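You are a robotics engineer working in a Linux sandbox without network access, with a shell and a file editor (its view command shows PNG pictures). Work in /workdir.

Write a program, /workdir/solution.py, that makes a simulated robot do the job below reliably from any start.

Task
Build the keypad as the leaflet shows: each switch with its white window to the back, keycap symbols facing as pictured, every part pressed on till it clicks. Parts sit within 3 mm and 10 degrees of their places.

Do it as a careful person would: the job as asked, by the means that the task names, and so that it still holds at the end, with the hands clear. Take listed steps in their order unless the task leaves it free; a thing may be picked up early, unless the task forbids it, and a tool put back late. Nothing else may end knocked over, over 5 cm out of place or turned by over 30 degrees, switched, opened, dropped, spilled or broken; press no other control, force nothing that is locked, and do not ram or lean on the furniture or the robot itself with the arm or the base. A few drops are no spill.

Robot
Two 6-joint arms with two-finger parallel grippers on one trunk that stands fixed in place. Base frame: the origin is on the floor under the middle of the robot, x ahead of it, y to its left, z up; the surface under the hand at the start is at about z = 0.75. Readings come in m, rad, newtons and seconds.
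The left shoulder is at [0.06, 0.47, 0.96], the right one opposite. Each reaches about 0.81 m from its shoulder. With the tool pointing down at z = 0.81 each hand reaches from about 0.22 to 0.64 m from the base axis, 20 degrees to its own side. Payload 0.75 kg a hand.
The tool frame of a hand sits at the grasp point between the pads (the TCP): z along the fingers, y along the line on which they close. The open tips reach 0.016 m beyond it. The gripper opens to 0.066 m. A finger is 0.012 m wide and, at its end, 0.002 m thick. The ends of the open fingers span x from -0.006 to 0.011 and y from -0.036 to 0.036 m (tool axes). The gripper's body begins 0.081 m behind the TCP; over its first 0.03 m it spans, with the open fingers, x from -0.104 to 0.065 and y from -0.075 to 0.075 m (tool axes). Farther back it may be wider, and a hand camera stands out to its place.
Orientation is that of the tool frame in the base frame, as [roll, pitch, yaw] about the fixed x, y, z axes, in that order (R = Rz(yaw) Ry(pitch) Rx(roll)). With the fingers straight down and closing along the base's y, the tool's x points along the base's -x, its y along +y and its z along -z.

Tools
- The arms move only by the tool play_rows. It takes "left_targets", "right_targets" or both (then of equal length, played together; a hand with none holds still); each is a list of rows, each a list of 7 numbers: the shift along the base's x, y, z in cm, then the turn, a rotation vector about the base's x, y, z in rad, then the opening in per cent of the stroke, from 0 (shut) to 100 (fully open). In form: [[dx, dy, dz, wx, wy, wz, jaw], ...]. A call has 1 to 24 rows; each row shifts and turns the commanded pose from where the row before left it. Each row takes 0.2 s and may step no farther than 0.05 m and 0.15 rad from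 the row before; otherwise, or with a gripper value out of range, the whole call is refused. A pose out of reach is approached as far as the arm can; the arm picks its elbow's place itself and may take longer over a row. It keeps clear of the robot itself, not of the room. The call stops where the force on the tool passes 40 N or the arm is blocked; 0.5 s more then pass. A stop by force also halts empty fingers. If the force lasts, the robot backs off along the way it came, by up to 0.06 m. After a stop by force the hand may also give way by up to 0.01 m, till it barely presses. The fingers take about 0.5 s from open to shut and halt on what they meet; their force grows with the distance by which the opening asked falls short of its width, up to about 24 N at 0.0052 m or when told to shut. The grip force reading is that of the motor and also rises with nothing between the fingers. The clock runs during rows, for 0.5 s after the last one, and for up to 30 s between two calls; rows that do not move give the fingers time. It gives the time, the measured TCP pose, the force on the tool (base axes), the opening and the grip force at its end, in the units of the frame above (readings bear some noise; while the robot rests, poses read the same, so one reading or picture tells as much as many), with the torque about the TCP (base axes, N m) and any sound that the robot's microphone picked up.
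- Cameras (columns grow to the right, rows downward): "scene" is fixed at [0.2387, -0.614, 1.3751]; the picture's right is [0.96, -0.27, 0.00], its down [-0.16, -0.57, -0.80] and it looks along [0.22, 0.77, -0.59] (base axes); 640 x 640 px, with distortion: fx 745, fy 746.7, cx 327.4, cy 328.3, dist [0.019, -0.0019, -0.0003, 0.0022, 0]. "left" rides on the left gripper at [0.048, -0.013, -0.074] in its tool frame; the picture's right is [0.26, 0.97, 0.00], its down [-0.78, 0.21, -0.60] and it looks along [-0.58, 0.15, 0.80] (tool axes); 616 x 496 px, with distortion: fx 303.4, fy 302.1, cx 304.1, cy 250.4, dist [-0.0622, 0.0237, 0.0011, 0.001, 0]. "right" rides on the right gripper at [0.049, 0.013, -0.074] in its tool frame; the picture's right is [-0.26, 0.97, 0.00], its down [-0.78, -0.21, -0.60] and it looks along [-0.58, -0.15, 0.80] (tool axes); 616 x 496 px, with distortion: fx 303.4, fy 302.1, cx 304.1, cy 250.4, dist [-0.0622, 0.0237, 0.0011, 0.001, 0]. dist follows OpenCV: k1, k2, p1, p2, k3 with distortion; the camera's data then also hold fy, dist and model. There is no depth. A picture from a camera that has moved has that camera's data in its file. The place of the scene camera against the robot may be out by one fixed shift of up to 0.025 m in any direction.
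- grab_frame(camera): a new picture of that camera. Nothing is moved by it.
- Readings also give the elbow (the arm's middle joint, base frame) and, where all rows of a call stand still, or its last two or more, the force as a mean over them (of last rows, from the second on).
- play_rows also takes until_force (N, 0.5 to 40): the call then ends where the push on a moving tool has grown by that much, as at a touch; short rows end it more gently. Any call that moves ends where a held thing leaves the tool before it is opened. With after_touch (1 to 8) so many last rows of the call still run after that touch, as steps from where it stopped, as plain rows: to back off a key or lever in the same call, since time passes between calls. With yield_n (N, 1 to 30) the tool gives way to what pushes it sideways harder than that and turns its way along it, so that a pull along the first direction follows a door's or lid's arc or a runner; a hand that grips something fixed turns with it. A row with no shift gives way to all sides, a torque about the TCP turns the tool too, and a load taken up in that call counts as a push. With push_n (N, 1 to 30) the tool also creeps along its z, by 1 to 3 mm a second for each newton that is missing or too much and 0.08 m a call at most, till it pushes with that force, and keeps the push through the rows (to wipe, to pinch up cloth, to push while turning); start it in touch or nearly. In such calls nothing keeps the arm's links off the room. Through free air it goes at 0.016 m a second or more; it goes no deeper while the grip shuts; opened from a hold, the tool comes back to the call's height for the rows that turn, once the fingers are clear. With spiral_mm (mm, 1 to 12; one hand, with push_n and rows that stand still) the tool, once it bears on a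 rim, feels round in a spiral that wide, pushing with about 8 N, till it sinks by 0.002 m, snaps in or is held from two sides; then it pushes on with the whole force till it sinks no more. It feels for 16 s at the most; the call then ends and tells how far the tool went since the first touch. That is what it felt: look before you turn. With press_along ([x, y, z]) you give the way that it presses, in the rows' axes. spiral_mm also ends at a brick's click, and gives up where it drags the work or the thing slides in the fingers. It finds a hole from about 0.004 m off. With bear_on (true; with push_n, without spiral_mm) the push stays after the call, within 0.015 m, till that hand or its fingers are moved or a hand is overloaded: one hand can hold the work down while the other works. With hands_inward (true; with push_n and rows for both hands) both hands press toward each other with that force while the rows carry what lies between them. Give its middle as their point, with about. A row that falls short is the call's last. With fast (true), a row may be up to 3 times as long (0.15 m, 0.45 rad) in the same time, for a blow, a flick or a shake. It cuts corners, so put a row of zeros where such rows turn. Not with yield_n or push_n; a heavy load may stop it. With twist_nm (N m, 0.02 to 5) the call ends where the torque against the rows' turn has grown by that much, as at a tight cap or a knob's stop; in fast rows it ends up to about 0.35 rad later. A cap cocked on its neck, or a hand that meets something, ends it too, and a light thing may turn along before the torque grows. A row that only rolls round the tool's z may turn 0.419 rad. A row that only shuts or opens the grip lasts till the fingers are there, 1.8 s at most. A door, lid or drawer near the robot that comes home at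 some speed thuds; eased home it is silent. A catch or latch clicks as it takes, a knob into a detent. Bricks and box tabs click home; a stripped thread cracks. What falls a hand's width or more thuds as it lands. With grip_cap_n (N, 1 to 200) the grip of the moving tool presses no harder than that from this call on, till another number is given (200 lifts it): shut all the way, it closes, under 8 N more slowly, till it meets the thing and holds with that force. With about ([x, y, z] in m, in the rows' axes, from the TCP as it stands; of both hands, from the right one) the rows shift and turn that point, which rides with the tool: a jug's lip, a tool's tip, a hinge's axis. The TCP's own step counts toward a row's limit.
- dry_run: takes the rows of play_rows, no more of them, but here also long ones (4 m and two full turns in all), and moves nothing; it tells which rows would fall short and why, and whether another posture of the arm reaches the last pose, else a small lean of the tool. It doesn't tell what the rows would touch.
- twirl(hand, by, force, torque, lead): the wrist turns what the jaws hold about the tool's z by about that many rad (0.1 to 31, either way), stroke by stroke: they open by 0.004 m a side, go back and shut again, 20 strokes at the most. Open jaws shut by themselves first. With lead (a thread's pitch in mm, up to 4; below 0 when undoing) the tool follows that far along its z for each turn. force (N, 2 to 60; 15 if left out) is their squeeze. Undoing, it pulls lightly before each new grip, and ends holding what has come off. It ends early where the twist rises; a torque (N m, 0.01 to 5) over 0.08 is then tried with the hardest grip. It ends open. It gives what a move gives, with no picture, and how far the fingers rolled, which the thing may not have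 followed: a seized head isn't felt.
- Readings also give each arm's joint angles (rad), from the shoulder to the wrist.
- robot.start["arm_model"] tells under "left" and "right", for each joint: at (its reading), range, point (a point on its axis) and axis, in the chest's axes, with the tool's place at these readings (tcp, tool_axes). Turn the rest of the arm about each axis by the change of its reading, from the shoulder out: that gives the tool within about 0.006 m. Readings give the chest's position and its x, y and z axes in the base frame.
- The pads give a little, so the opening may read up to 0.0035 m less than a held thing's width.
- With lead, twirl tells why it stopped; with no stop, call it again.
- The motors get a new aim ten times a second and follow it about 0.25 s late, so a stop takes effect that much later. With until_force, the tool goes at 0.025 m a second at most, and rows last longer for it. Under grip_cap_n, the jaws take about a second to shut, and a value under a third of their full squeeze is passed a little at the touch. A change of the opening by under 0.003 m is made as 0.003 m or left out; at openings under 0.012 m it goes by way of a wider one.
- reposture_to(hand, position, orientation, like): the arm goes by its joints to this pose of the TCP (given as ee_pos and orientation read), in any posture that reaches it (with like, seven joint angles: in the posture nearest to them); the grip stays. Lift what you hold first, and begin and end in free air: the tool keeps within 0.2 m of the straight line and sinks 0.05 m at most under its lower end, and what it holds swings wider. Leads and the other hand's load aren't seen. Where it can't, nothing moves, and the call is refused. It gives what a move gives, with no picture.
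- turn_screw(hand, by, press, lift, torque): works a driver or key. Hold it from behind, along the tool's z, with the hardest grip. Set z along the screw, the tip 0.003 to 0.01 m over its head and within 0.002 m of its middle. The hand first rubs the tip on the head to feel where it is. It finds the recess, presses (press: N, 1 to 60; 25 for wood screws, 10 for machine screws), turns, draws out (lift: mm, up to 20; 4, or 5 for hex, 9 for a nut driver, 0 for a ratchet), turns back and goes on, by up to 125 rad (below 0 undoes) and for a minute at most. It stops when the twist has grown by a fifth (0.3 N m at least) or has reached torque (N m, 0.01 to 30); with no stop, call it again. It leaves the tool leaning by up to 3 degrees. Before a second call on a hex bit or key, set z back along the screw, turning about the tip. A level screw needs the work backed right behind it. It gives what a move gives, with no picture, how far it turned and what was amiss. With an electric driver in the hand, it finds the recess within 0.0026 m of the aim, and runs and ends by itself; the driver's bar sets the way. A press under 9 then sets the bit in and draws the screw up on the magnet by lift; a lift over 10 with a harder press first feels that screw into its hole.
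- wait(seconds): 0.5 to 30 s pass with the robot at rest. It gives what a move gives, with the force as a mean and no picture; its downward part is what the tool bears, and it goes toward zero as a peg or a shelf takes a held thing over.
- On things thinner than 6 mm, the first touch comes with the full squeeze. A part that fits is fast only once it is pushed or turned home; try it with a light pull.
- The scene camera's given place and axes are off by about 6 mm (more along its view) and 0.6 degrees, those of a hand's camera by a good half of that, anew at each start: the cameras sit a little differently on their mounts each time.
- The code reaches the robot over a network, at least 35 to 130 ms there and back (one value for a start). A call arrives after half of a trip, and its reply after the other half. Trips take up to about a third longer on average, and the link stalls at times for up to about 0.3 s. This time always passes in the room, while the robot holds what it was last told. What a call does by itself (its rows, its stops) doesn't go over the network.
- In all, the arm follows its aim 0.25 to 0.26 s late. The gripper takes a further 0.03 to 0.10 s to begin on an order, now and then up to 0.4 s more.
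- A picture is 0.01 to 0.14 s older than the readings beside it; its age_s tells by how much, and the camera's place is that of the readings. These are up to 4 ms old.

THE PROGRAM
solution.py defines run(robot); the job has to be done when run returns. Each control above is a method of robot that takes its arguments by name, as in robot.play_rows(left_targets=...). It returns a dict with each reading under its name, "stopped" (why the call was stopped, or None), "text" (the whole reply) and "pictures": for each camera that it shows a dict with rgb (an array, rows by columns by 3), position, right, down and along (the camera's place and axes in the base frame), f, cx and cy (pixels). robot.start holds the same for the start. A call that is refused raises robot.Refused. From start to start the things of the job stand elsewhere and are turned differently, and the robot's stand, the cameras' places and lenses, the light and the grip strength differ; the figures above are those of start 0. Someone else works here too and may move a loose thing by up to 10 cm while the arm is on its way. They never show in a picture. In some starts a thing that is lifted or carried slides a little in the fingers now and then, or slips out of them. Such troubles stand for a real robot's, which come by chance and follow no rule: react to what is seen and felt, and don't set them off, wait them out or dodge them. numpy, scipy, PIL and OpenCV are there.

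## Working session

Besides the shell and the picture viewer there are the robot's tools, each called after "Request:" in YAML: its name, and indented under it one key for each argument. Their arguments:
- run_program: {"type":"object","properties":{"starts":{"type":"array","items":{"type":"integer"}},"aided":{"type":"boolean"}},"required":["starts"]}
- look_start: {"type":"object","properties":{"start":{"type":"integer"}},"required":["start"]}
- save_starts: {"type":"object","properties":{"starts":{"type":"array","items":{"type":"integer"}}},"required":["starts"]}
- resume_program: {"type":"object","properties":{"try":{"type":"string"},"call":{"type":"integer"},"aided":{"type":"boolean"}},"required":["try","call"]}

Start 0 reads:
t: 0.0
left_ee_pos: [0.3281, 0.1318, 1.0236]
left_orientation: [3.124, -0.014, 3.138]
left_force: [-1.0, 0.1, 0.2]
left_torque: [0.0, -0.01, 0.02]
left_grip_width: 0.0661
left_gripper_force: 0.1
left_joint angles: [0.901, 0.267, 0.0, 1.34, 0.0, 1.559, 0.895]
left_elbow: [0.1449, 0.3629, 1.234]
right_ee_pos: [0.269, -0.1059, 1.0592]
right_orientation: [-3.124, -0.01, -3.137]
right_force: [-0.4, -0.4, -0.2]
right_torque: [0.04, -0.04, 0.02]
right_grip_width: 0.0661
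right_gripper_force: 0.0
right_joint angles: [1.049, 0.223, 0.0, 1.283, 0.002, 1.656, 1.044]
right_elbow: [0.1222, -0.3618, 1.239]
chest position: [-0.0001, 0.0001, 0.96]
chest axes: [[1.0, 0.0, 0.0], [0.0, 1.0, 0.0], [0.0, 0.0, 1.0]]
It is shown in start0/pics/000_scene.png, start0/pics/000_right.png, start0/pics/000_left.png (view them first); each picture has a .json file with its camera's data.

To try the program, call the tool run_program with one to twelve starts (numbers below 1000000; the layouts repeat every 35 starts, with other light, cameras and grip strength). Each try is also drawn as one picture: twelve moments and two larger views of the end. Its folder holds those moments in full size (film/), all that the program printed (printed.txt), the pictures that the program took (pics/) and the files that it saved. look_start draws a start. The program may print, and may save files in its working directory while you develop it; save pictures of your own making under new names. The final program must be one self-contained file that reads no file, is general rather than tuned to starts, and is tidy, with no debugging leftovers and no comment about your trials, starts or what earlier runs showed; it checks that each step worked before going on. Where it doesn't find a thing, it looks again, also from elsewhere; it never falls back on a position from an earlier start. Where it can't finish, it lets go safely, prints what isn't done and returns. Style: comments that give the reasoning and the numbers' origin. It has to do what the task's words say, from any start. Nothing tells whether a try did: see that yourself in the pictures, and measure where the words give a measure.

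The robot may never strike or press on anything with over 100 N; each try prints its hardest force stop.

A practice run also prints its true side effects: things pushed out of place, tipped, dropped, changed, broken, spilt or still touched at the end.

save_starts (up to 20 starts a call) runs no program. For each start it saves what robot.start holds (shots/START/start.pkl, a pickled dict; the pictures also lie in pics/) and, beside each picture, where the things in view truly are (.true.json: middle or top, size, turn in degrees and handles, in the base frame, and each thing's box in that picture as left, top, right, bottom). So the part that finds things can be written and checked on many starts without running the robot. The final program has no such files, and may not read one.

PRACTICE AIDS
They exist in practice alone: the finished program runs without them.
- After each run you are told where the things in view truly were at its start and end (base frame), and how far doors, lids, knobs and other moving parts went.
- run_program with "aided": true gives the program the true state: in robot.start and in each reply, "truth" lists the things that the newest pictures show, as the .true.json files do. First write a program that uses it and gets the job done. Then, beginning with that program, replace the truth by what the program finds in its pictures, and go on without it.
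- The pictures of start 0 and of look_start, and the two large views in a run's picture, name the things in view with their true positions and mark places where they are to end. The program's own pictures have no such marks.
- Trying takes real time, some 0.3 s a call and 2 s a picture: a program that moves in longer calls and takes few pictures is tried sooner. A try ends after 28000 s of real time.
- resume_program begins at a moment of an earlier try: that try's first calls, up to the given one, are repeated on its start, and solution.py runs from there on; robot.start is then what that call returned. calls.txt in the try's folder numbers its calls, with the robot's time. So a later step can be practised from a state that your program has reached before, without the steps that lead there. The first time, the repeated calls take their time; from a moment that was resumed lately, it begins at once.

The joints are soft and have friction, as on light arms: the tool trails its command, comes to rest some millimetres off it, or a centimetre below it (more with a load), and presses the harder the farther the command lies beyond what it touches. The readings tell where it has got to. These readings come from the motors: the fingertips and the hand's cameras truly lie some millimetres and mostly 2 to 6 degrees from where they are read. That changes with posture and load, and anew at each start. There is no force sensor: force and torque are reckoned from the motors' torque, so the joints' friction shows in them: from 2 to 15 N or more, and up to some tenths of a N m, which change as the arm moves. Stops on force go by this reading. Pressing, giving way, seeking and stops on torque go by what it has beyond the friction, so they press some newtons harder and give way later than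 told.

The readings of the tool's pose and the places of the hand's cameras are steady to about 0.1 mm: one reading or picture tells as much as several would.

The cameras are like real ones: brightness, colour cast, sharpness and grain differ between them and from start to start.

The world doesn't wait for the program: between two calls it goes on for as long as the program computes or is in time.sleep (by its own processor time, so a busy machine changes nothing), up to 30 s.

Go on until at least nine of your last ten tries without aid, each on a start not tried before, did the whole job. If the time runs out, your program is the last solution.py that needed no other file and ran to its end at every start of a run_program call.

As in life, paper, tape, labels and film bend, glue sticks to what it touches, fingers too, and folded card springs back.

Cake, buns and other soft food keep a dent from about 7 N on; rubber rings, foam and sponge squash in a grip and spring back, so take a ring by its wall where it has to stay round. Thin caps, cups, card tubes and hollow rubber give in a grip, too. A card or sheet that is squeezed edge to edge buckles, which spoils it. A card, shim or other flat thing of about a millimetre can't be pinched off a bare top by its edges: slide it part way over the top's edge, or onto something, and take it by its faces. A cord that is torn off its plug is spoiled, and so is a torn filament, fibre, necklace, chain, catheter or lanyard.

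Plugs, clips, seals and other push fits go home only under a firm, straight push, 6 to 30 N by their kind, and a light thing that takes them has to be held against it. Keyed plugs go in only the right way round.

```bash
cd /workdir; ls -laR . | head -50; for f in start0/pics/*.json; do echo $f; cat $f; echo; done; nproc; python3 -c "import cv2,scipy,numpy;print(cv2.__version__,scipy.__version__,numpy.__version__)"
```

```text
.:
total 16
drwxr-xr-x  4 agent agent 4096 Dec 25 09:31 .
drwxr-xr-x 22 root  root  4096 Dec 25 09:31 ..
drwxr-xr-x  2 agent agent 4096 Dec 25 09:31 pics
drwxr-xr-x  3 agent agent 4096 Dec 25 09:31 start0

./pics:
total 8
drwxr-xr-x 2 agent agent 4096 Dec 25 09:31 .
drwxr-xr-x 4 agent agent 4096 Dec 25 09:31 ..

./start0:
total 12
drwxr-xr-x 3 agent agent 4096 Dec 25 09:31 .
drwxr-xr-x 4 agent agent 4096 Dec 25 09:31 ..
drwxr-xr-x 2 agent agent 4096 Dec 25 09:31 pics

./start0/pics:
total 1468
drwxr-xr-x 2 agent agent   4096 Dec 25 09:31 .
drwxr-xr-x 3 agent agent   4096 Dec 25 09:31 ..
-rw-r--r-- 1 agent agent    275 Jan  1  1970 000_left.json
-rw-r--r-- 1 agent agent 450705 Jan  1  1970 000_left.png
-rw-r--r-- 1 agent agent    274 Jan  1  1970 000_right.json
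-rw-r--r-- 1 agent agent 368893 Jan  1  1970 000_right.png
-rw-r--r-- 1 agent agent    276 Jan  1  1970 000_scene.json
-rw-r--r-- 1 agent agent 651266 Jan  1  1970 000_scene.png
start0/pics/000_left.json
{"position": [0.2812, 0.1173, 1.0976], "right": [-0.2532, 0.9671, 0.0214], "down": [0.7841, 0.1922, 0.5902], "along": [0.5668, 0.1663, -0.8069], "f": 303.4, "cx": 304.1, "cy": 250.4, "fy": 302.1, "dist": [-0.0622, 0.0237, 0.0011, 0.001, 0], "model": "radial", "age_s": 0.073}
start0/pics/000_right.json
{"position": [0.2208, -0.0919, 1.1337], "right": [0.2499, 0.9681, -0.0189], "down": [0.7828, -0.1905, 0.5925], "along": [0.57, -0.1628, -0.8054], "f": 303.4, "cx": 304.1, "cy": 250.4, "fy": 302.1, "dist": [-0.0622, 0.0237, 0.0011, 0.001, 0], "model": "radial", "age_s": 0.1}
start0/pics/000_scene.json
{"position": [0.2387, -0.614, 1.3751], "right": [0.9616, -0.2744, 0.0], "down": [-0.1631, -0.5717, -0.8041], "along": [0.2206, 0.7732, -0.5945], "f": 745.0, "cx": 327.4, "cy": 328.3, "fy": 746.7, "dist": [0.019, -0.0019, -0.0003, 0.0022, 0], "model": "radial", "age_s": 0.078}
2
4.12.0 1.16.1 2.3.5
```

View /workdir/start0/pics/000_scene.png

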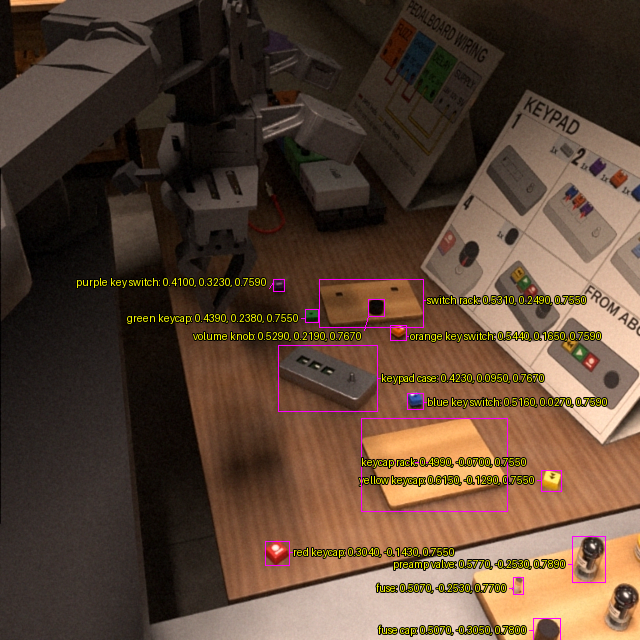

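View /workdir/start0/pics/000_left.png

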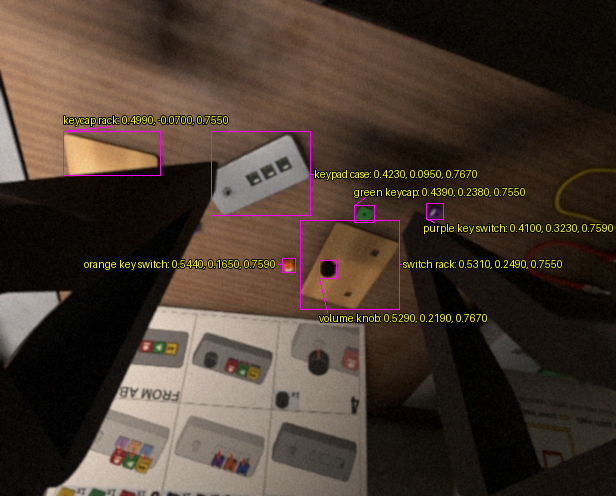

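View /workdir/start0/pics/000_right.png

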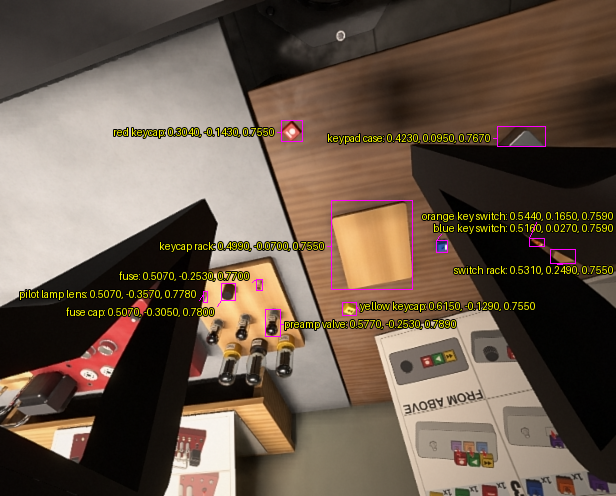

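Request:
save_starts:
  starts: [0,1,2,3,4,5,6,7,8,9,10,11,12,13,14,15,16,17,18,19]

```text
shots/0: start.pkl, pics/000_scene.true.json, pics/000_right.true.json, pics/000_left.true.json
shots/1: start.pkl, pics/000_scene.true.json, pics/000_right.true.json, pics/000_left.true.json
shots/2: start.pkl, pics/000_scene.true.json, pics/000_right.true.json, pics/000_left.true.json
shots/3: start.pkl, pics/000_scene.true.json, pics/000_right.true.json, pics/000_left.true.json
shots/4: start.pkl, pics/000_scene.true.json, pics/000_right.true.json, pics/000_left.true.json
shots/5: start.pkl, pics/000_scene.true.json, pics/000_right.true.json, pics/000_left.true.json
shots/6: start.pkl, pics/000_scene.true.json, pics/000_right.true.json, pics/000_left.true.json
shots/7: start.pkl, pics/000_scene.true.json, pics/000_right.true.json, pics/000_left.true.json
shots/8: start.pkl, pics/000_scene.true.json, pics/000_right.true.json, pics/000_left.true.json
shots/9: start.pkl, pics/000_scene.true.json, pics/000_right.true.json, pics/000_left.true.json
shots/10: start.pkl, pics/000_scene.true.json, pics/000_right.true.json, pics/000_left.true.json
shots/11: start.pkl, pics/000_scene.true.json, pics/000_right.true.json, pics/000_left.true.json
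shots/12: start.pkl, pics/000_scene.true.json, pics/000_right.true.json, pics/000_left.true.json
shots/13: start.pkl, pics/000_scene.true.json, pics/000_right.true.json, pics/000_left.true.json
shots/14: start.pkl, pics/000_scene.true.json, pics/000_right.true.json, pics/000_left.true.json
shots/15: start.pkl, pics/000_scene.true.json, pics/000_right.true.json, pics/000_left.true.json
shots/16: start.pkl, pics/000_scene.true.json, pics/000_right.true.json, pics/000_left.true.json
shots/17: start.pkl, pics/000_scene.true.json, pics/000_right.true.json, pics/000_left.true.json
shots/18: start.pkl, pics/000_scene.true.json, pics/000_right.true.json, pics/000_left.true.json
shots/19: start.pkl, pics/000_scene.true.json, pics/000_right.true.json, pics/000_left.true.json
```

Request:
save_starts:
  starts: [20,21,22,23,24,25,26,27,28,29,30,31,32,33,34]

```text
shots/20: start.pkl, pics/000_scene.true.json, pics/000_right.true.json, pics/000_left.true.json
shots/21: start.pkl, pics/000_scene.true.json, pics/000_right.true.json, pics/000_left.true.json
shots/22: start.pkl, pics/000_scene.true.json, pics/000_right.true.json, pics/000_left.true.json
shots/23: start.pkl, pics/000_scene.true.json, pics/000_right.true.json, pics/000_left.true.json
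shots/24: start.pkl, pics/000_scene.true.json, pics/000_right.true.json, pics/000_left.true.json
shots/25: start.pkl, pics/000_scene.true.json, pics/000_right.true.json, pics/000_left.true.json
shots/26: start.pkl, pics/000_scene.true.json, pics/000_right.true.json, pics/000_left.true.json
shots/27: start.pkl, pics/000_scene.true.json, pics/000_right.true.json, pics/000_left.true.json
shots/28: start.pkl, pics/000_scene.true.json, pics/000_right.true.json, pics/000_left.true.json
shots/29: start.pkl, pics/000_scene.true.json, pics/000_right.true.json, pics/000_left.true.json
shots/30: start.pkl, pics/000_scene.true.json, pics/000_right.true.json, pics/000_left.true.json
shots/31: start.pkl, pics/000_scene.true.json, pics/000_right.true.json, pics/000_left.true.json
shots/32: start.pkl, pics/000_scene.true.json, pics/000_right.true.json, pics/000_left.true.json
shots/33: start.pkl, pics/000_scene.true.json, pics/000_right.true.json, pics/000_left.true.json
shots/34: start.pkl, pics/000_scene.true.json, pics/000_right.true.json, pics/000_left.true.json
```

```bash
cd /workdir; ls shots/0 shots/0/pics; python3 -c "
import json,pickle
for t in json.load(open('shots/0/pics/000_scene.true.json')) if isinstance(json.load(open('shots/0/pics/000_scene.true.json')),list) else [json.load(open('shots/0/pics/000_scene.true.json'))]: print(t)
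s=pickle.load(open('shots/0/start.pkl','rb'))
for k,v in s.items():
    if k=='pictures': print(k,{c:list(p) for c,p in v.items()})
    else: print(k,v)
"
```

```text
shots/0:
pics
start.pkl

shots/0/pics:
000_left.json
000_left.png
000_left.true.json
000_right.json
000_right.png
000_right.true.json
000_scene.json
000_scene.png
000_scene.true.json
{'time_s': 0.0, 'things': [{'name': 'keypad case', 'centre': [0.423, 0.095, 0.767], 'size': [0.12, 0.054, 0.035], 'yaw': -49.0, 'tilt': 0, 'foot_top_z': [0.75, 0.785], 'box': [278, 345, 377, 411]}, {'name': 'blue key switch', 'centre': [0.516, 0.027, 0.759], 'size': [0.016, 0.016, 0.018], 'yaw': -1.0, 'tilt': 0, 'foot_top_z': [0.75, 0.768], 'box': [407, 393, 423, 409]}, {'name': 'orange key switch', 'centre': [0.544, 0.165, 0.759], 'size': [0.016, 0.016, 0.018], 'yaw': -64.0, 'tilt': 0, 'foot_top_z': [0.75, 0.768], 'box': [390, 325, 406, 340]}, {'name': 'purple key switch', 'centre': [0.41, 0.323, 0.759], 'size': [0.016, 0.016, 0.018], 'yaw': 172.0, 'tilt': 0, 'foot_top_z': [0.75, 0.768], 'box': [273, 279, 284, 291]}, {'name': 'yellow keycap', 'centre': [0.615, -0.129, 0.755], 'size': [0.018, 0.018, 0.01], 'yaw': 49.0, 'tilt': 0, 'foot_top_z': [0.75, 0.76], 'box': [541, 470, 561, 491]}, {'name': 'green keycap', 'centre': [0.439, 0.238, 0.755], 'size': [0.018, 0.018, 0.01], 'yaw': 171.0, 'tilt': 180, 'foot_top_z': [0.75, 0.76], 'box': [305, 309, 318, 322]}, {'name': 'red keycap', 'centre': [0.304, -0.143, 0.755], 'size': [0.018, 0.018, 0.01], 'yaw': 27.0, 'tilt': 0, 'foot_top_z': [0.75, 0.76], 'box': [265, 541, 289, 565]}, {'name': 'volume knob', 'centre': [0.529, 0.219, 0.767], 'size': [0.022, 0.022, 0.015], 'yaw': 104.0, 'tilt': 0, 'foot_top_z': [0.759, 0.775], 'box': [368, 299, 384, 316]}, {'name': 'switch rack', 'centre': [0.531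, 0.249, 0.755], 'size': [0.096, 0.136, 0.01], 'yaw': -96.0, 'tilt': 0, 'foot_top_z': [0.75, 0.759], 'box': [319, 279, 423, 327]}, {'name': 'keycap rack', 'centre': [0.499, -0.07, 0.755], 'size': [0.104, 0.136, 0.01], 'yaw': -90.0, 'tilt': 0, 'foot_top_z': [0.75, 0.759], 'box': [361, 418, 507, 511]}, {'name': 'fuse', 'centre': [0.507, -0.253, 0.77], 'size': [0.006, 0.006, 0.032], 'yaw': -90.0, 'tilt': 0, 'foot_top_z': [0.754, 0.786], 'box': [513, 577, 523, 594]}, {'name': 'fuse cap', 'centre': [0.507, -0.305, 0.78], 'size': [0.019, 0.019, 0.021], 'yaw': -90.0, 'tilt': 0, 'foot_top_z': [0.769, 0.79], 'box': [533, 618, 560, 651]}, {'name': 'preamp valve', 'centre': [0.577, -0.253, 0.789], 'size': [0.021, 0.021, 0.054], 'yaw': -90.0, 'tilt': 0, 'foot_top_z': [0.762, 0.816], 'box': [572, 536, 605, 582]}, {'name': 'pilot lamp lens', 'centre': [0.507, -0.357, 0.778], 'size': [0.021, 0.021, 0.018], 'yaw': -90.0, 'tilt': 0, 'foot_top_z': [0.769, 0.787]}]}
stopped None
text t: 0.0
left_ee_pos: [0.3281, 0.1318, 1.0236]
left_orientation: [3.124, -0.014, 3.138]
left_force: [-1.0, 0.1, 0.2]
left_torque: [0.0, -0.01, 0.02]
left_grip_width: 0.0661
left_gripper_force: 0.1
left_joint angles: [0.901, 0.267, 0.0, 1.34, 0.0, 1.559, 0.895]
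left_elbow: [0.1449, 0.3629, 1.234]
right_ee_pos: [0.269, -0.1059, 1.0592]
right_orientation: [-3.124, -0.01, -3.137]
right_force: [-0.4, -0.4, -0.2]
right_torque: [0.04, -0.04, 0.02]
right_grip_width: 0.0661
right_gripper_force: 0.0
right_joint angles: [1.049, 0.223, 0.0, 1.283, 0.002, 1.656, 1.044]
right_elbow: [0.1222, -0.3618, 1.239]
chest position: [-0.0001, 0.0001, 0.96]
chest axes: [[1.0, 0.0, 0.0], [0.0, 1.0, 0.0], [0.0, 0.0, 1.0]]
t 0.0
left_ee_pos [0.3281, 0.1318, 1.0236]
left_orientation [3.124, -0.014, 3.138]
left_force [-1.0, 0.1, 0.2]
left_torque [0.0, -0.01, 0.02]
left_grip_width 0.0661
left_gripper_force 0.1
left_joint angles [0.901, 0.267, 0.0, 1.34, 0.0, 1.559, 0.895]
left_elbow [0.1449, 0.3629, 1.234]
right_ee_pos [0.269, -0.1059, 1.0592]
right_orientation [-3.124, -0.01, -3.137]
right_force [-0.4, -0.4, -0.2]
right_torque [0.04, -0.04, 0.02]
right_grip_width 0.0661
right_gripper_force 0.0
right_joint angles [1.049, 0.223, 0.0, 1.283, 0.002, 1.656, 1.044]
right_elbow [0.1222, -0.3618, 1.239]
chest position [-0.0001, 0.0001, 0.96]
chest axes [[1.0, 0.0, 0.0], [0.0, 1.0, 0.0], [0.0, 0.0, 1.0]]
pictures {'scene': ['position', 'right', 'down', 'along', 'f', 'cx', 'cy', 'fy', 'dist', 'model', 'age_s', 'rgb'], 'right': ['position', 'right', 'down', 'along', 'f', 'cx', 'cy', 'fy', 'dist', 'model', 'age_s', 'rgb'], 'left': ['position', 'right', 'down', 'along', 'f', 'cx', 'cy', 'fy', 'dist', 'model', 'age_s', 'rgb']}
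arm_model {'left': {'at': [0.90007, 0.26634, 0.0, 1.33971, 0.00052, 1.55875, 0.89588], 'range': [[-3.05433, 3.05433], [-1.81514, 1.22173], [0.0, 0.0], [0.03491, 3.10669], [-3.05433, 3.05433], [-1.8326, 2.19911], [-3.05433, 3.05433]], 'point': [[0.06, 0.47, -0.048], [0.06, 0.47, 0.0], [0.06, 0.47, 0.0], [0.1448, 0.3631, 0.2737], [0.269, 0.2066, 0.2667], [0.3311, 0.1283, 0.2632], [0.3296, 0.1301, 0.1585]], 'axis': [[0.0, 0.0, -1.0], [0.7834, 0.6216, 0.0], [0.0, 0.0, 0.0], [0.7834, 0.6216, 0.0], [-0.6212, 0.7829, 0.0353], [0.7834, 0.6216, -0.0006], [0.0149, -0.0178, 0.9997]], 'slides': [False, False, False, False, False, False, False], 'tcp': [0.3282, 0.1318, 0.0635], 'tool_axes': [[-0.9999, 0.0032, 0.0141], [0.0034, 0.9998, 0.0177], [-0.0141, 0.0178, -0.9997]]}, 'right': {'at': [1.04947, 0.22305, 0.0, 1.28334, 0.00122, 1.65632, 1.04318], 'range': [[-3.05433, 3.05433], [-1.81514, 1.22173], [0.0, 0.0], [0.03491, 3.10669], [-3.05433, 3.05433], [-1.8326, 2.19911], [-3.05433, 3.05433]], 'point': [[0.06, -0.47, -0.0481], [0.06, -0.47, 0.0], [0.06, -0.47, 0.0], [0.122, -0.3621, 0.2794], [0.2214, -0.189, 0.2923], [0.2711, -0.1025, 0.2987], [0.2699, -0.1043, 0.194]], 'axis': [[0.0, 0.0, 1.0], [-0.8671, 0.4981, 0.0], [0.0, 0.0, 0.0], [-0.8671, 0.4981, 0.0], [0.497, 0.8653, 0.0643], [-0.8672, 0.498, 0.0012], [-0.0116, -0.0178, -0.9998]], 'slides': [False, False, False, False, False, False, False], 'tcp': [0.2689, -0.106, 0.099], 'tool_axes': [[-0.9999, -0.0054, 0.0109], [-0.0056, 0.9998, -0.0177], [-0.0108, -0.0178, -0.9998]]}}
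```

```bash
cd /workdir; mkdir -p dev; cat > dev/lay.py <<'E'
import json,pickle
def truth(s):
    d={}
    for c in ['scene','left','right']:
        for t in json.load(open(f'/workdir/shots/{s}/pics/000_{c}.true.json'))['things']:
            d.setdefault(t['name'],t)
    return d
if __name__=='__main__':
  for s in range(35):
    d=truth(s)
    out=[]
    for n,t in d.items():
        if any(k in n for k in ['key','switch','volume']):
            sh=n.replace('key switch','SW').replace('keycap','cap').replace('keypad ','').replace('volume ','')
            out.append(f"{sh}({t['centre'][0]*1000:.0f},{t['centre'][1]*1000:.0f},{t['centre'][2]*1000:.0f};{t['yaw']:.0f}"+(f" T{t['tilt']}" if t['tilt'] else '')+")")
    print(s,' '.join(sorted(out,key=lambda x:(0 if x.startswith('case') else 1 if 'SW' in x else 3 if 'rack' in x else 2))))
E
python3 dev/lay.py
```

```text
0 case(423,95,767;-49) blue SW(516,27,759;-1) orange SW(544,165,759;-64) purple SW(410,323,759;172) yellow cap(615,-129,755;49) green cap(439,238,755;171 T180) red cap(304,-143,755;27) knob(529,219,767;104) switch rack(531,249,755;-96) cap rack(499,-70,755;-90)
1 case(427,90,767;-56) blue SW(315,241,759;41) orange SW(311,6,759;63) purple SW(318,354,759;168) yellow cap(549,-26,755;-25) green cap(508,235,760;-83 T41) red cap(467,-149,755;-68) knob(360,244,767;172) switch rack(429,241,755;-105) cap rack(449,-70,755;-90)
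2 case(386,39,767;-29) blue SW(442,139,759;-34) orange SW(563,86,759;-84) purple SW(309,120,759;135) yellow cap(531,-108,755;-158) green cap(461,192,764;49) red cap(426,-102,764;68) knob(488,66,758;27) cap rack(404,-106,755;-67) switch rack(467,243,755;-58)
3 case(430,60,767;125) blue SW(274,317,759;-54) orange SW(296,163,759;126) purple SW(509,263,759;-46) yellow cap(469,-146,755;144) green cap(512,111,755;172) red cap(305,43,755;108) knob(408,156,758;39) switch rack(399,250,755;-90) cap rack(399,-70,755;-90)
4 case(476,43,767;-66) blue SW(557,-49,759;-50) orange SW(386,129,759;112) purple SW(429,310,759;142) yellow cap(400,27,755;-107) green cap(598,-20,755;106) red cap(371,-101,755;-82) knob(557,96,758;47) cap rack(499,-120,755;-90) switch rack(499,200,755;-90)
5 case(491,-114,767;-17) blue SW(400,135,759;17) orange SW(618,-82,759;81) purple SW(360,-139,759;100) yellow cap(338,-102,755;36) green cap(290,-10,755;-145) red cap(510,-38,755;-178) knob(350,-229,758;-2) switch rack(499,50,755;-90) cap rack(499,-270,755;-90)
6 case(432,68,767;71) blue SW(562,142,759;41) orange SW(348,42,759;-42) purple SW(546,319,759;-31) yellow cap(581,-113,755;-151) green cap(306,-21,755;167) red cap(564,-42,755;-100) knob(538,43,758;-92) cap rack(449,-120,755;-90) switch rack(449,200,755;-90)
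7 case(444,88,767;-19) blue SW(279,114,759;-115) orange SW(237,126,759;78) purple SW(494,231,759;-40) yellow cap(430,-105,764;-121) green cap(347,119,755;22) red cap(477,-19,764;112) knob(288,53,758;-121) cap rack(434,-56,755;-82)
8 case(482,19,767;-56) blue SW(460,-89,759;22) orange SW(336,247,759;-166) purple SW(470,257,758;-15 T79) yellow cap(508,-159,764;62) green cap(372,-92,755;-93) red cap(497,-246,755;-167) knob(548,-85,758;118) cap rack(449,-170,755;-90) switch rack(482,196,755;-95)
9 case(509,140,767;-90) blue SW(589,7,759;91) orange SW(578,194,759;-173) purple SW(616,58,759;-38) yellow cap(389,106,755;157) green cap(609,114,755;125) red cap(386,-68,760;48 T53) knob(604,-73,758;93) cap rack(451,-6,755;-83) switch rack(499,300,755;-90)
10 case(459,40,767;-90) blue SW(400,116,759;-114) orange SW(348,117,759;-79) purple SW(452,292,759;-18) yellow cap(562,143,755;-61) green cap(388,42,755;15) red cap(273,-10,755;132) knob(549,15,758;11) cap rack(449,-120,755;-90) switch rack(449,200,755;-90)
11 case(379,77,767;-112) blue SW(450,281,759;-142) orange SW(498,168,759;-173) purple SW(281,81,759;-7) yellow cap(270,-104,755;26) green cap(397,293,764;5) red cap(348,-134,762;40 T46) knob(357,-64,767;178) cap rack(395,-84,755;-96)
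12 case(412,95,767;126) blue SW(485,338,759;-172) orange SW(392,-14,759;-151) purple SW(609,58,759;-116) yellow cap(327,-74,755;-91) green cap(506,158,755;162) red cap(485,-146,755;159) knob(588,158,758;-150) cap rack(499,-70,755;-90)
13 case(341,94,767;175) blue SW(483,-21,759;-136) orange SW(556,152,759;138) purple SW(446,2,759;153) yellow cap(361,-180,755;163) green cap(354,-80,755;3) red cap(548,-70,755;14) knob(280,-71,758;41) switch rack(449,200,755;-90) cap rack(449,-120,755;-90)
14 case(386,155,767;128) blue SW(300,222,759;-85) orange SW(504,50,759;14) purple SW(477,193,759;-73) yellow cap(369,61,755;-60) green cap(476,130,755;-56) red cap(490,4,764;-56) knob(321,-6,758;3) cap rack(487,-43,755;-94) switch rack(449,300,755;-90)
15 case(544,140,767;156) blue SW(423,143,759;-171) orange SW(377,198,759;4) purple SW(516,394,759;-151) yellow cap(384,25,755;-153) green cap(317,-11,755;-36) red cap(293,-81,755;-74) knob(581,268,767;-88) switch rack(531,280,755;-93) cap rack(499,-70,755;-90)
16 case(459,140,767;-90) blue SW(524,63,759;76) orange SW(295,28,759;25) purple SW(542,363,759;-170) yellow cap(353,64,755;-125) green cap(293,204,755;-118) red cap(381,206,755;52) knob(327,134,758;12) switch rack(449,300,755;-90) cap rack(449,-20,755;-90)
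17 case(368,-29,767;-43) blue SW(277,85,759;98) orange SW(351,197,759;-114) purple SW(496,265,759;9) yellow cap(549,-183,755;-92) green cap(561,-37,755;4) red cap(562,-110,755;175) knob(416,-195,767;128) cap rack(397,-179,755;-101) switch rack(449,150,755;-90)
18 case(464,10,767;15) blue SW(562,53,759;12) orange SW(303,97,759;-133) purple SW(347,178,759;79) yellow cap(371,-154,755;-58) green cap(621,-170,755;31) red cap(391,86,755;26) knob(395,131,762;-162 T33) cap rack(499,-170,755;-90) switch rack(473,142,755;-90)
19 case(433,52,767;14) blue SW(330,67,759;49) orange SW(527,143,759;-29) purple SW(382,166,759;-29) yellow cap(294,24,755;-90) green cap(296,-125,755;-11) red cap(532,-98,755;-114) knob(518,-43,758;52) cap rack(399,-70,755;-90) switch rack(399,250,755;-90)
20 case(499,-175,767;-8) blue SW(495,41,759;76) orange SW(367,331,759;138) purple SW(406,59,759;172) yellow cap(487,-59,764;130) green cap(363,65,755;39) red cap(435,112,755;151) knob(201,64,758;49) switch rack(399,250,755;-90) cap rack(421,-58,755;-87)
21 case(405,78,767;128) blue SW(411,195,758;167 T92) orange SW(505,88,759;53) purple SW(469,180,759;30) yellow cap(441,-74,764;114) green cap(596,97,755;-177) red cap(539,-59,764;-170) knob(310,-8,758;-13) switch rack(443,276,755;-91) cap rack(499,-59,755;-90)
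22 case(402,34,767;120) blue SW(299,-40,759;148) orange SW(435,309,759;83) purple SW(497,30,759;-77) yellow cap(376,-162,761;-145 T39) green cap(562,81,755;66) red cap(559,-142,755;8) knob(466,193,767;-146) cap rack(450,-126,755;-91) switch rack(436,179,755;-94)
23 case(439,67,767;149) blue SW(293,303,759;-11) orange SW(492,164,759;-137) purple SW(445,338,759;-66) yellow cap(403,229,764;-99) green cap(263,266,755;164) red cap(317,73,755;-141) knob(284,163,758;-63) switch rack(399,250,755;-90) cap rack(399,-70,755;-90)
24 case(483,-71,767;80) blue SW(540,-204,759;59) orange SW(514,33,759;-38) purple SW(323,-43,759;-65) yellow cap(346,5,755;127) green cap(491,-221,764;103) red cap(402,120,764;118) knob(380,-76,758;-91) switch rack(448,128,755;-107) cap rack(429,-241,755;-85)
25 case(459,-60,767;-90) blue SW(356,-101,759;9) orange SW(428,224,759;-112) purple SW(523,-24,759;132) yellow cap(541,-95,755;78) green cap(269,-294,755;-17) red cap(551,-274,755;83) knob(308,3,758;-175) switch rack(449,100,755;-90) cap rack(449,-220,755;-90)
26 case(468,79,767;28) blue SW(327,179,759;-160) orange SW(569,341,759;-103) purple SW(363,138,759;143) yellow cap(590,100,755;-98) green cap(598,-86,755;72) red cap(288,-13,755;96) knob(350,-1,758;95) switch rack(499,250,755;-90) cap rack(499,-70,755;-90)
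27 case(507,-224,767;9) blue SW(365,-38,759;13) orange SW(322,144,759;85) purple SW(471,112,759;-34) yellow cap(639,-122,755;158) green cap(449,49,755;48) red cap(412,102,755;38) knob(447,-28,758;-44) switch rack(449,200,755;-90) cap rack(449,-120,755;-90)
28 case(350,-52,767;144) blue SW(363,-152,759;153) orange SW(312,90,759;-21) purple SW(543,-55,759;59) yellow cap(447,-106,755;-47) green cap(606,-274,755;-20) red cap(547,-157,755;-57) knob(330,-209,758;-100) switch rack(449,100,755;-90) cap rack(449,-220,755;-90)
29 case(419,61,767;76) blue SW(313,44,759;99) orange SW(324,133,759;-20) purple SW(272,18,759;144) yellow cap(502,120,755;115) green cap(417,241,764;69) red cap(361,173,755;-45) knob(266,-68,758;-122) cap rack(399,-70,755;-90) switch rack(395,267,755;-83)
30 case(477,79,767;5) blue SW(276,97,759;-140) orange SW(358,9,759;-108) purple SW(404,-50,759;-101) yellow cap(456,-23,755;5) green cap(371,88,755;129) red cap(318,210,755;133) knob(402,-137,767;145) cap rack(425,-149,755;-95) switch rack(449,200,755;-90)
31 case(426,-15,767;176) blue SW(333,271,759;-162) orange SW(302,196,759;103) purple SW(522,-34,759;-44) yellow cap(518,40,755;110) green cap(537,-106,755;106) red cap(411,-159,764;-30) knob(436,74,758;51) cap rack(386,-134,755;-97)
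32 case(468,122,767;-13) blue SW(316,218,759;146) orange SW(600,282,759;163) purple SW(364,59,759;178) yellow cap(495,-23,755;136) green cap(616,165,755;114) red cap(313,-79,764;-157) knob(435,211,767;-60) cap rack(376,-63,755;-72) switch rack(499,250,755;-90)
33 case(451,174,767;-54) blue SW(572,164,759;-156) orange SW(361,117,759;-102) purple SW(445,82,759;131) yellow cap(305,119,755;-8) green cap(626,-73,755;-61) red cap(555,-41,755;-42) knob(555,104,758;-127) cap rack(449,-20,755;-90) switch rack(449,300,755;-90)
34 case(387,-28,767;-45) blue SW(318,75,759;-139) orange SW(548,149,759;161) purple SW(490,7,759;103) yellow cap(530,16,755;-140) green cap(282,-2,755;-61) red cap(482,-55,755;-160) knob(370,-172,762;-50 T32) cap rack(449,-220,755;-90) switch rack(449,100,755;-90)
```

```bash
cd /workdir; cat > dev/mont.py <<'E'
import pickle,sys,numpy as np,cv2
def load(s): return pickle.load(open(f'/workdir/shots/{s}/start.pkl','rb'))
if __name__=='__main__':
    cam=sys.argv[1]; ss=[int(a) for a in sys.argv[3:]]
    ims=[]
    for s in ss:
        im=load(s)['pictures'][cam]['rgb'][:,:,::-1].copy()
        cv2.putText(im,str(s),(5,25),0,0.9,(0,255,255),2)
        ims.append(im)
    n=int(sys.argv[2])
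    while len(ims)%n: ims.append(ims[0]*0)
    cv2.imwrite('/tmp/m.png',np.vstack([np.hstack(ims[i:i+n]) for i in range(0,len(ims),n)]))
E
python3 dev/mont.py scene 3 1 2 3 5 8 13
```

```text
(no output)
```

View /tmp/m.png

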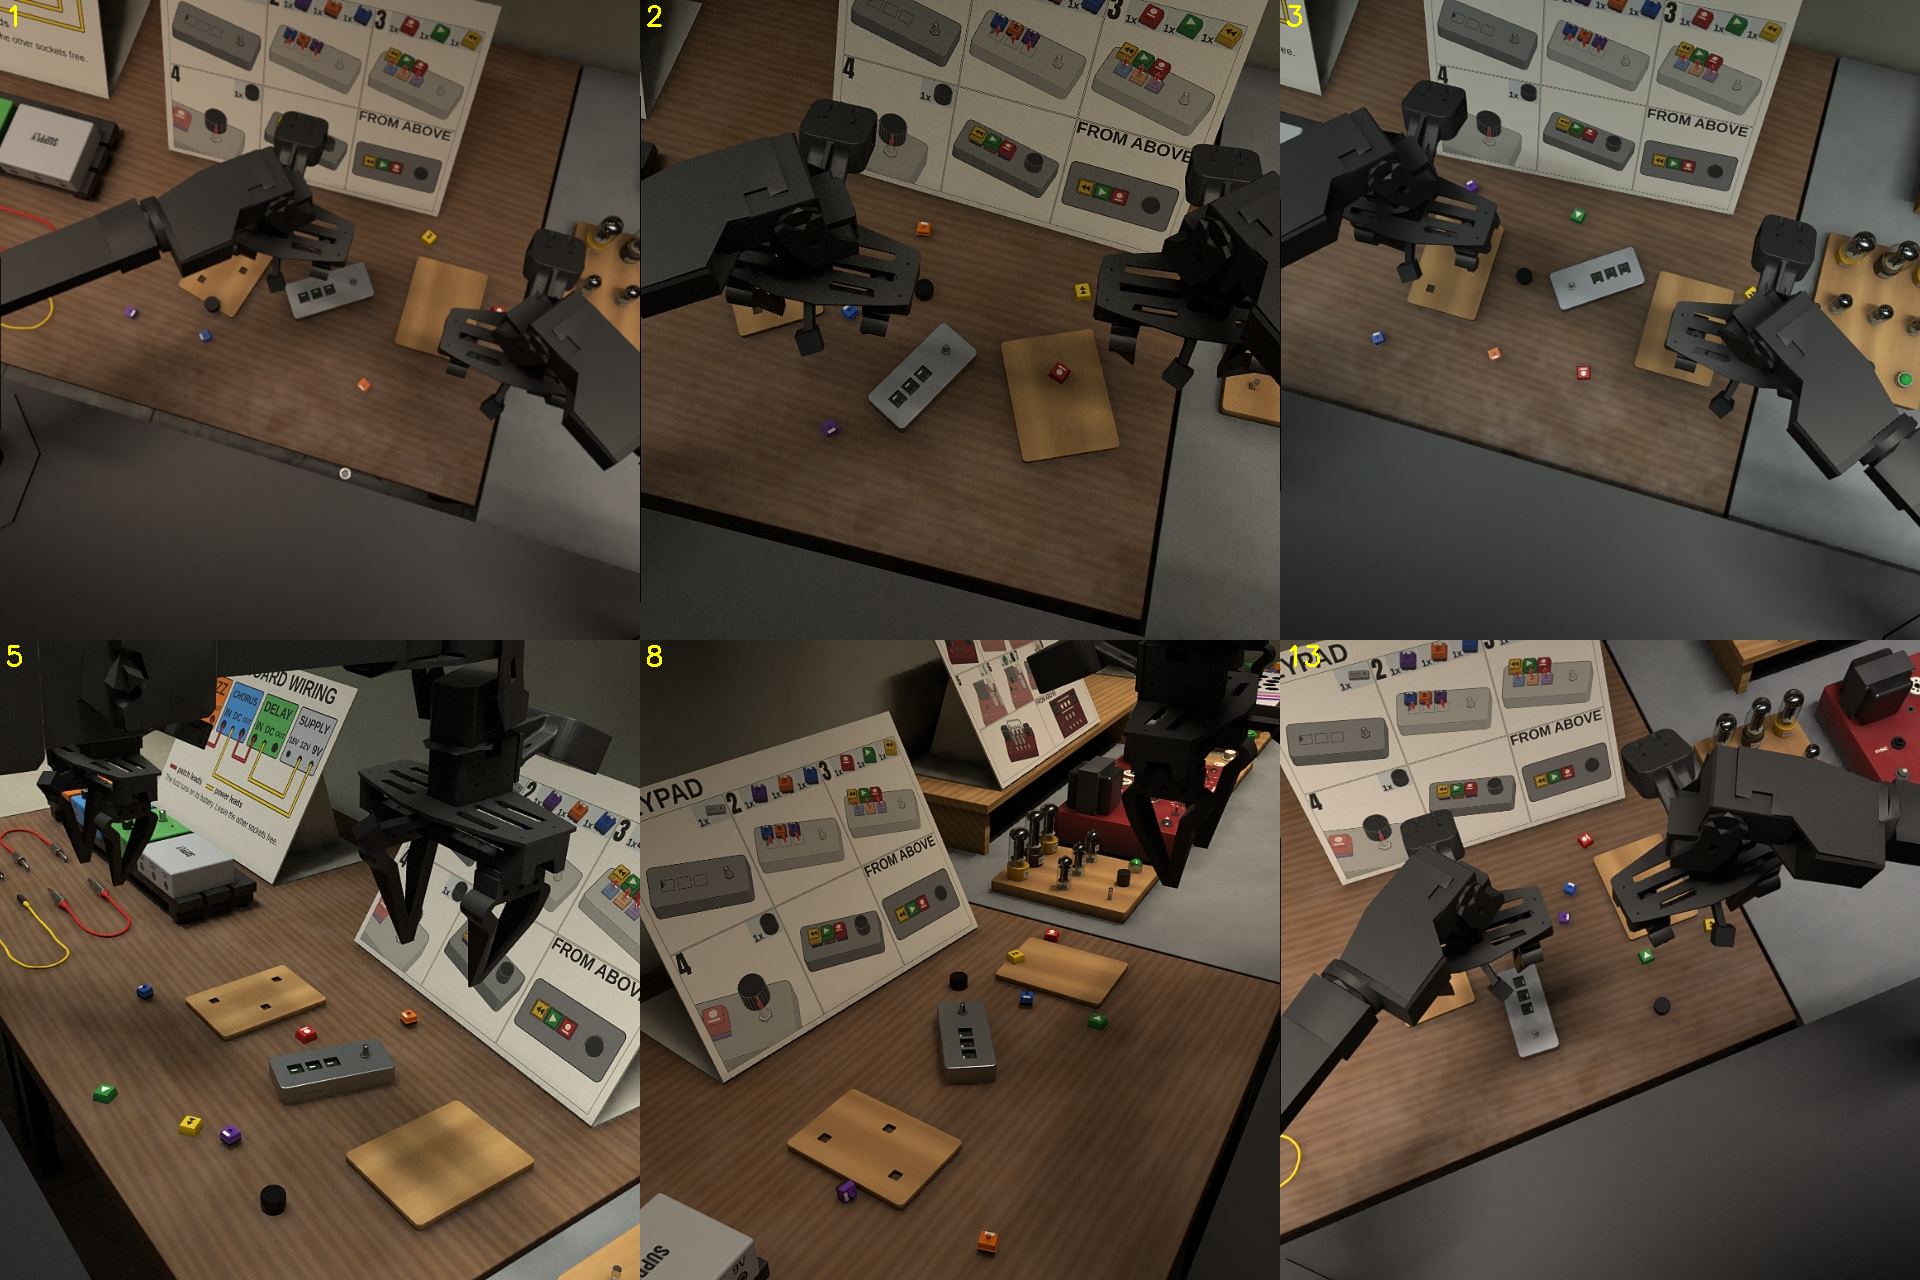

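```bash
cd /workdir; python3 -c "
import sys;sys.path.insert(0,'dev')
from mont import *
a=load(2)['pictures']['scene']['rgb'][:260,180:630,::-1]
b=load(8)['pictures']['scene']['rgb'][60:450,0:345,::-1]
a=cv2.resize(a,None,fx=3,fy=3,interpolation=cv2.INTER_CUBIC)
a=np.clip(a*1.5,0,255).astype('uint8')
cv2.imwrite('/tmp/m.png',a)
"
```

```text
(no output)
```

View /tmp/m.png

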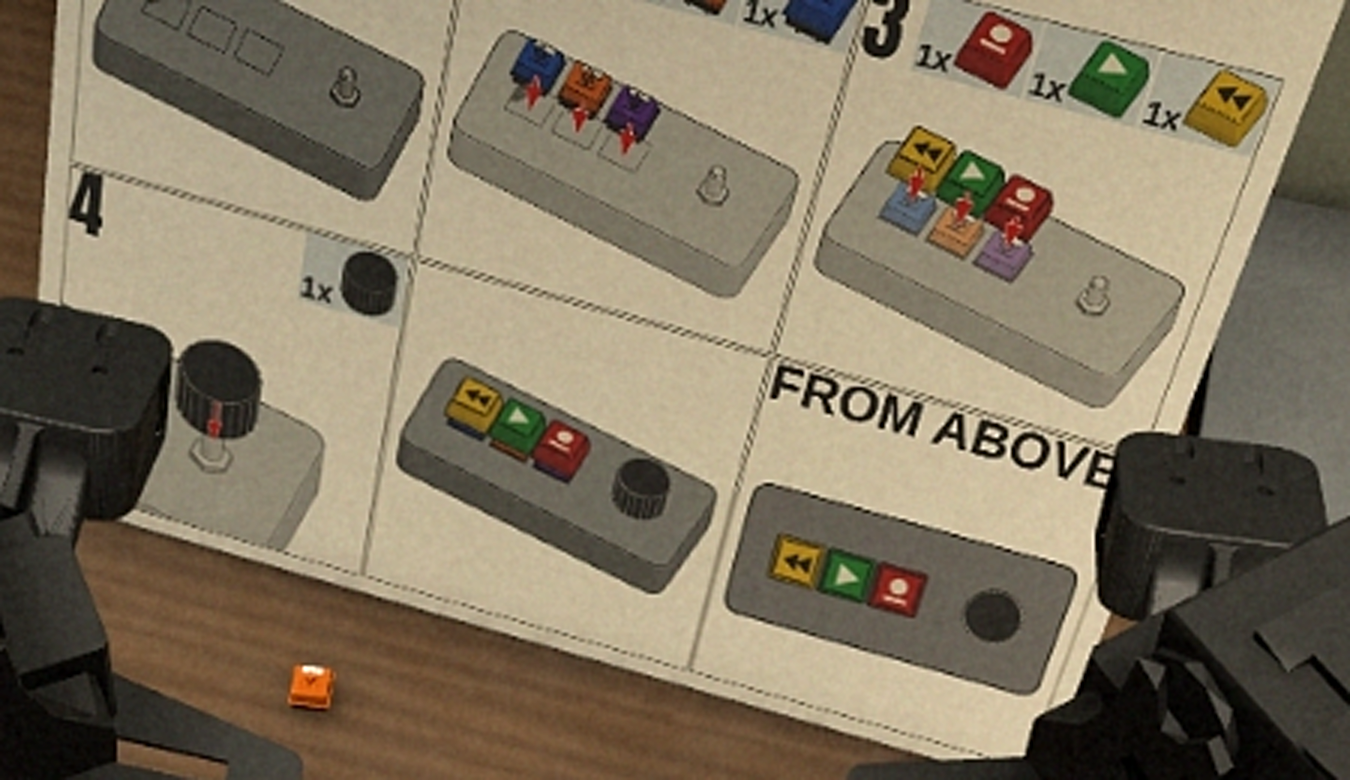

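Request:
look_start:
  start: 21

```text
t: 0.0
left_ee_pos: [0.3231, 0.1454, 1.0206]
left_orientation: [3.124, -0.014, 3.14]
left_force: [1.0, -0.3, 0.0]
left_torque: [-0.03, -0.01, -0.03]
left_grip_width: 0.0661
left_gripper_force: 0.1
left_joint angles: [0.89, 0.216, 0.0, 1.421, 0.0, 1.527, 0.887]
left_elbow: [0.1371, 0.375, 1.2399]
right_ee_pos: [0.3244, -0.1391, 1.0201]
right_orientation: [-3.126, -0.012, -3.138]
right_force: [-0.1, 0.4, -0.1]
right_torque: [0.05, -0.03, -0.03]
right_grip_width: 0.0661
right_gripper_force: 0.0
right_joint angles: [0.897, 0.237, 0.0, 1.395, 0.0, 1.532, 0.892]
right_elbow: [0.14, -0.37, 1.2381]
chest position: [-0.0002, -0.0, 0.9601]
chest axes: [[1.0, 0.0, 0.0], [0.0, 1.0, 0.0], [0.0, 0.0, 1.0]]
pictures: runs/003_start21/pics/000_scene.png, runs/003_start21/pics/000_right.png, runs/003_start21/pics/000_left.png
```

View /workdir/runs/003_start21/pics/000_scene.png

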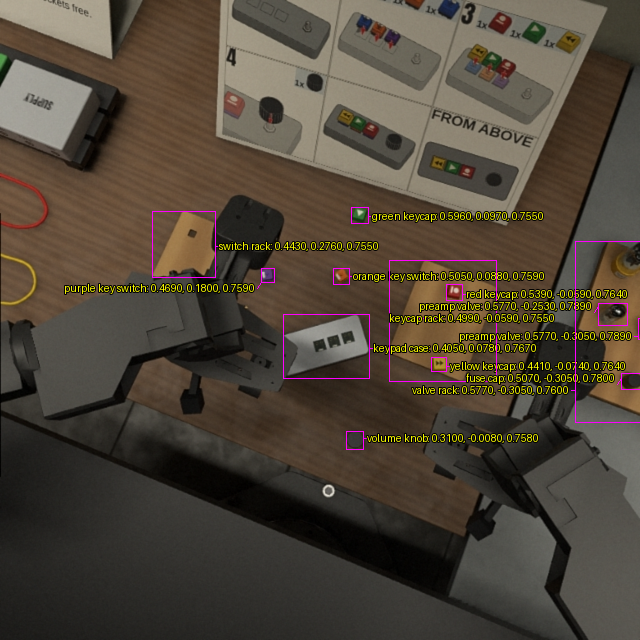

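```bash
cd /workdir; python3 -c "
import sys;sys.path.insert(0,'dev')
from mont import *
import json
# rectify leaflet crops: look at all starts' hand camera for leaflet
ims=[]
for s in range(35):
    im=load(s)['pictures']['scene']['rgb'][:,:,::-1]
    im=cv2.resize(im,(280,280),interpolation=cv2.INTER_AREA)
    cv2.putText(im,str(s),(5,25),0,0.7,(0,255,255),2)
    ims.append(im)
cv2.imwrite('/tmp/m.png',np.vstack([np.hstack(ims[i:i+7]) for i in range(0,35,7)]))
"
```

```text
(no output)
```

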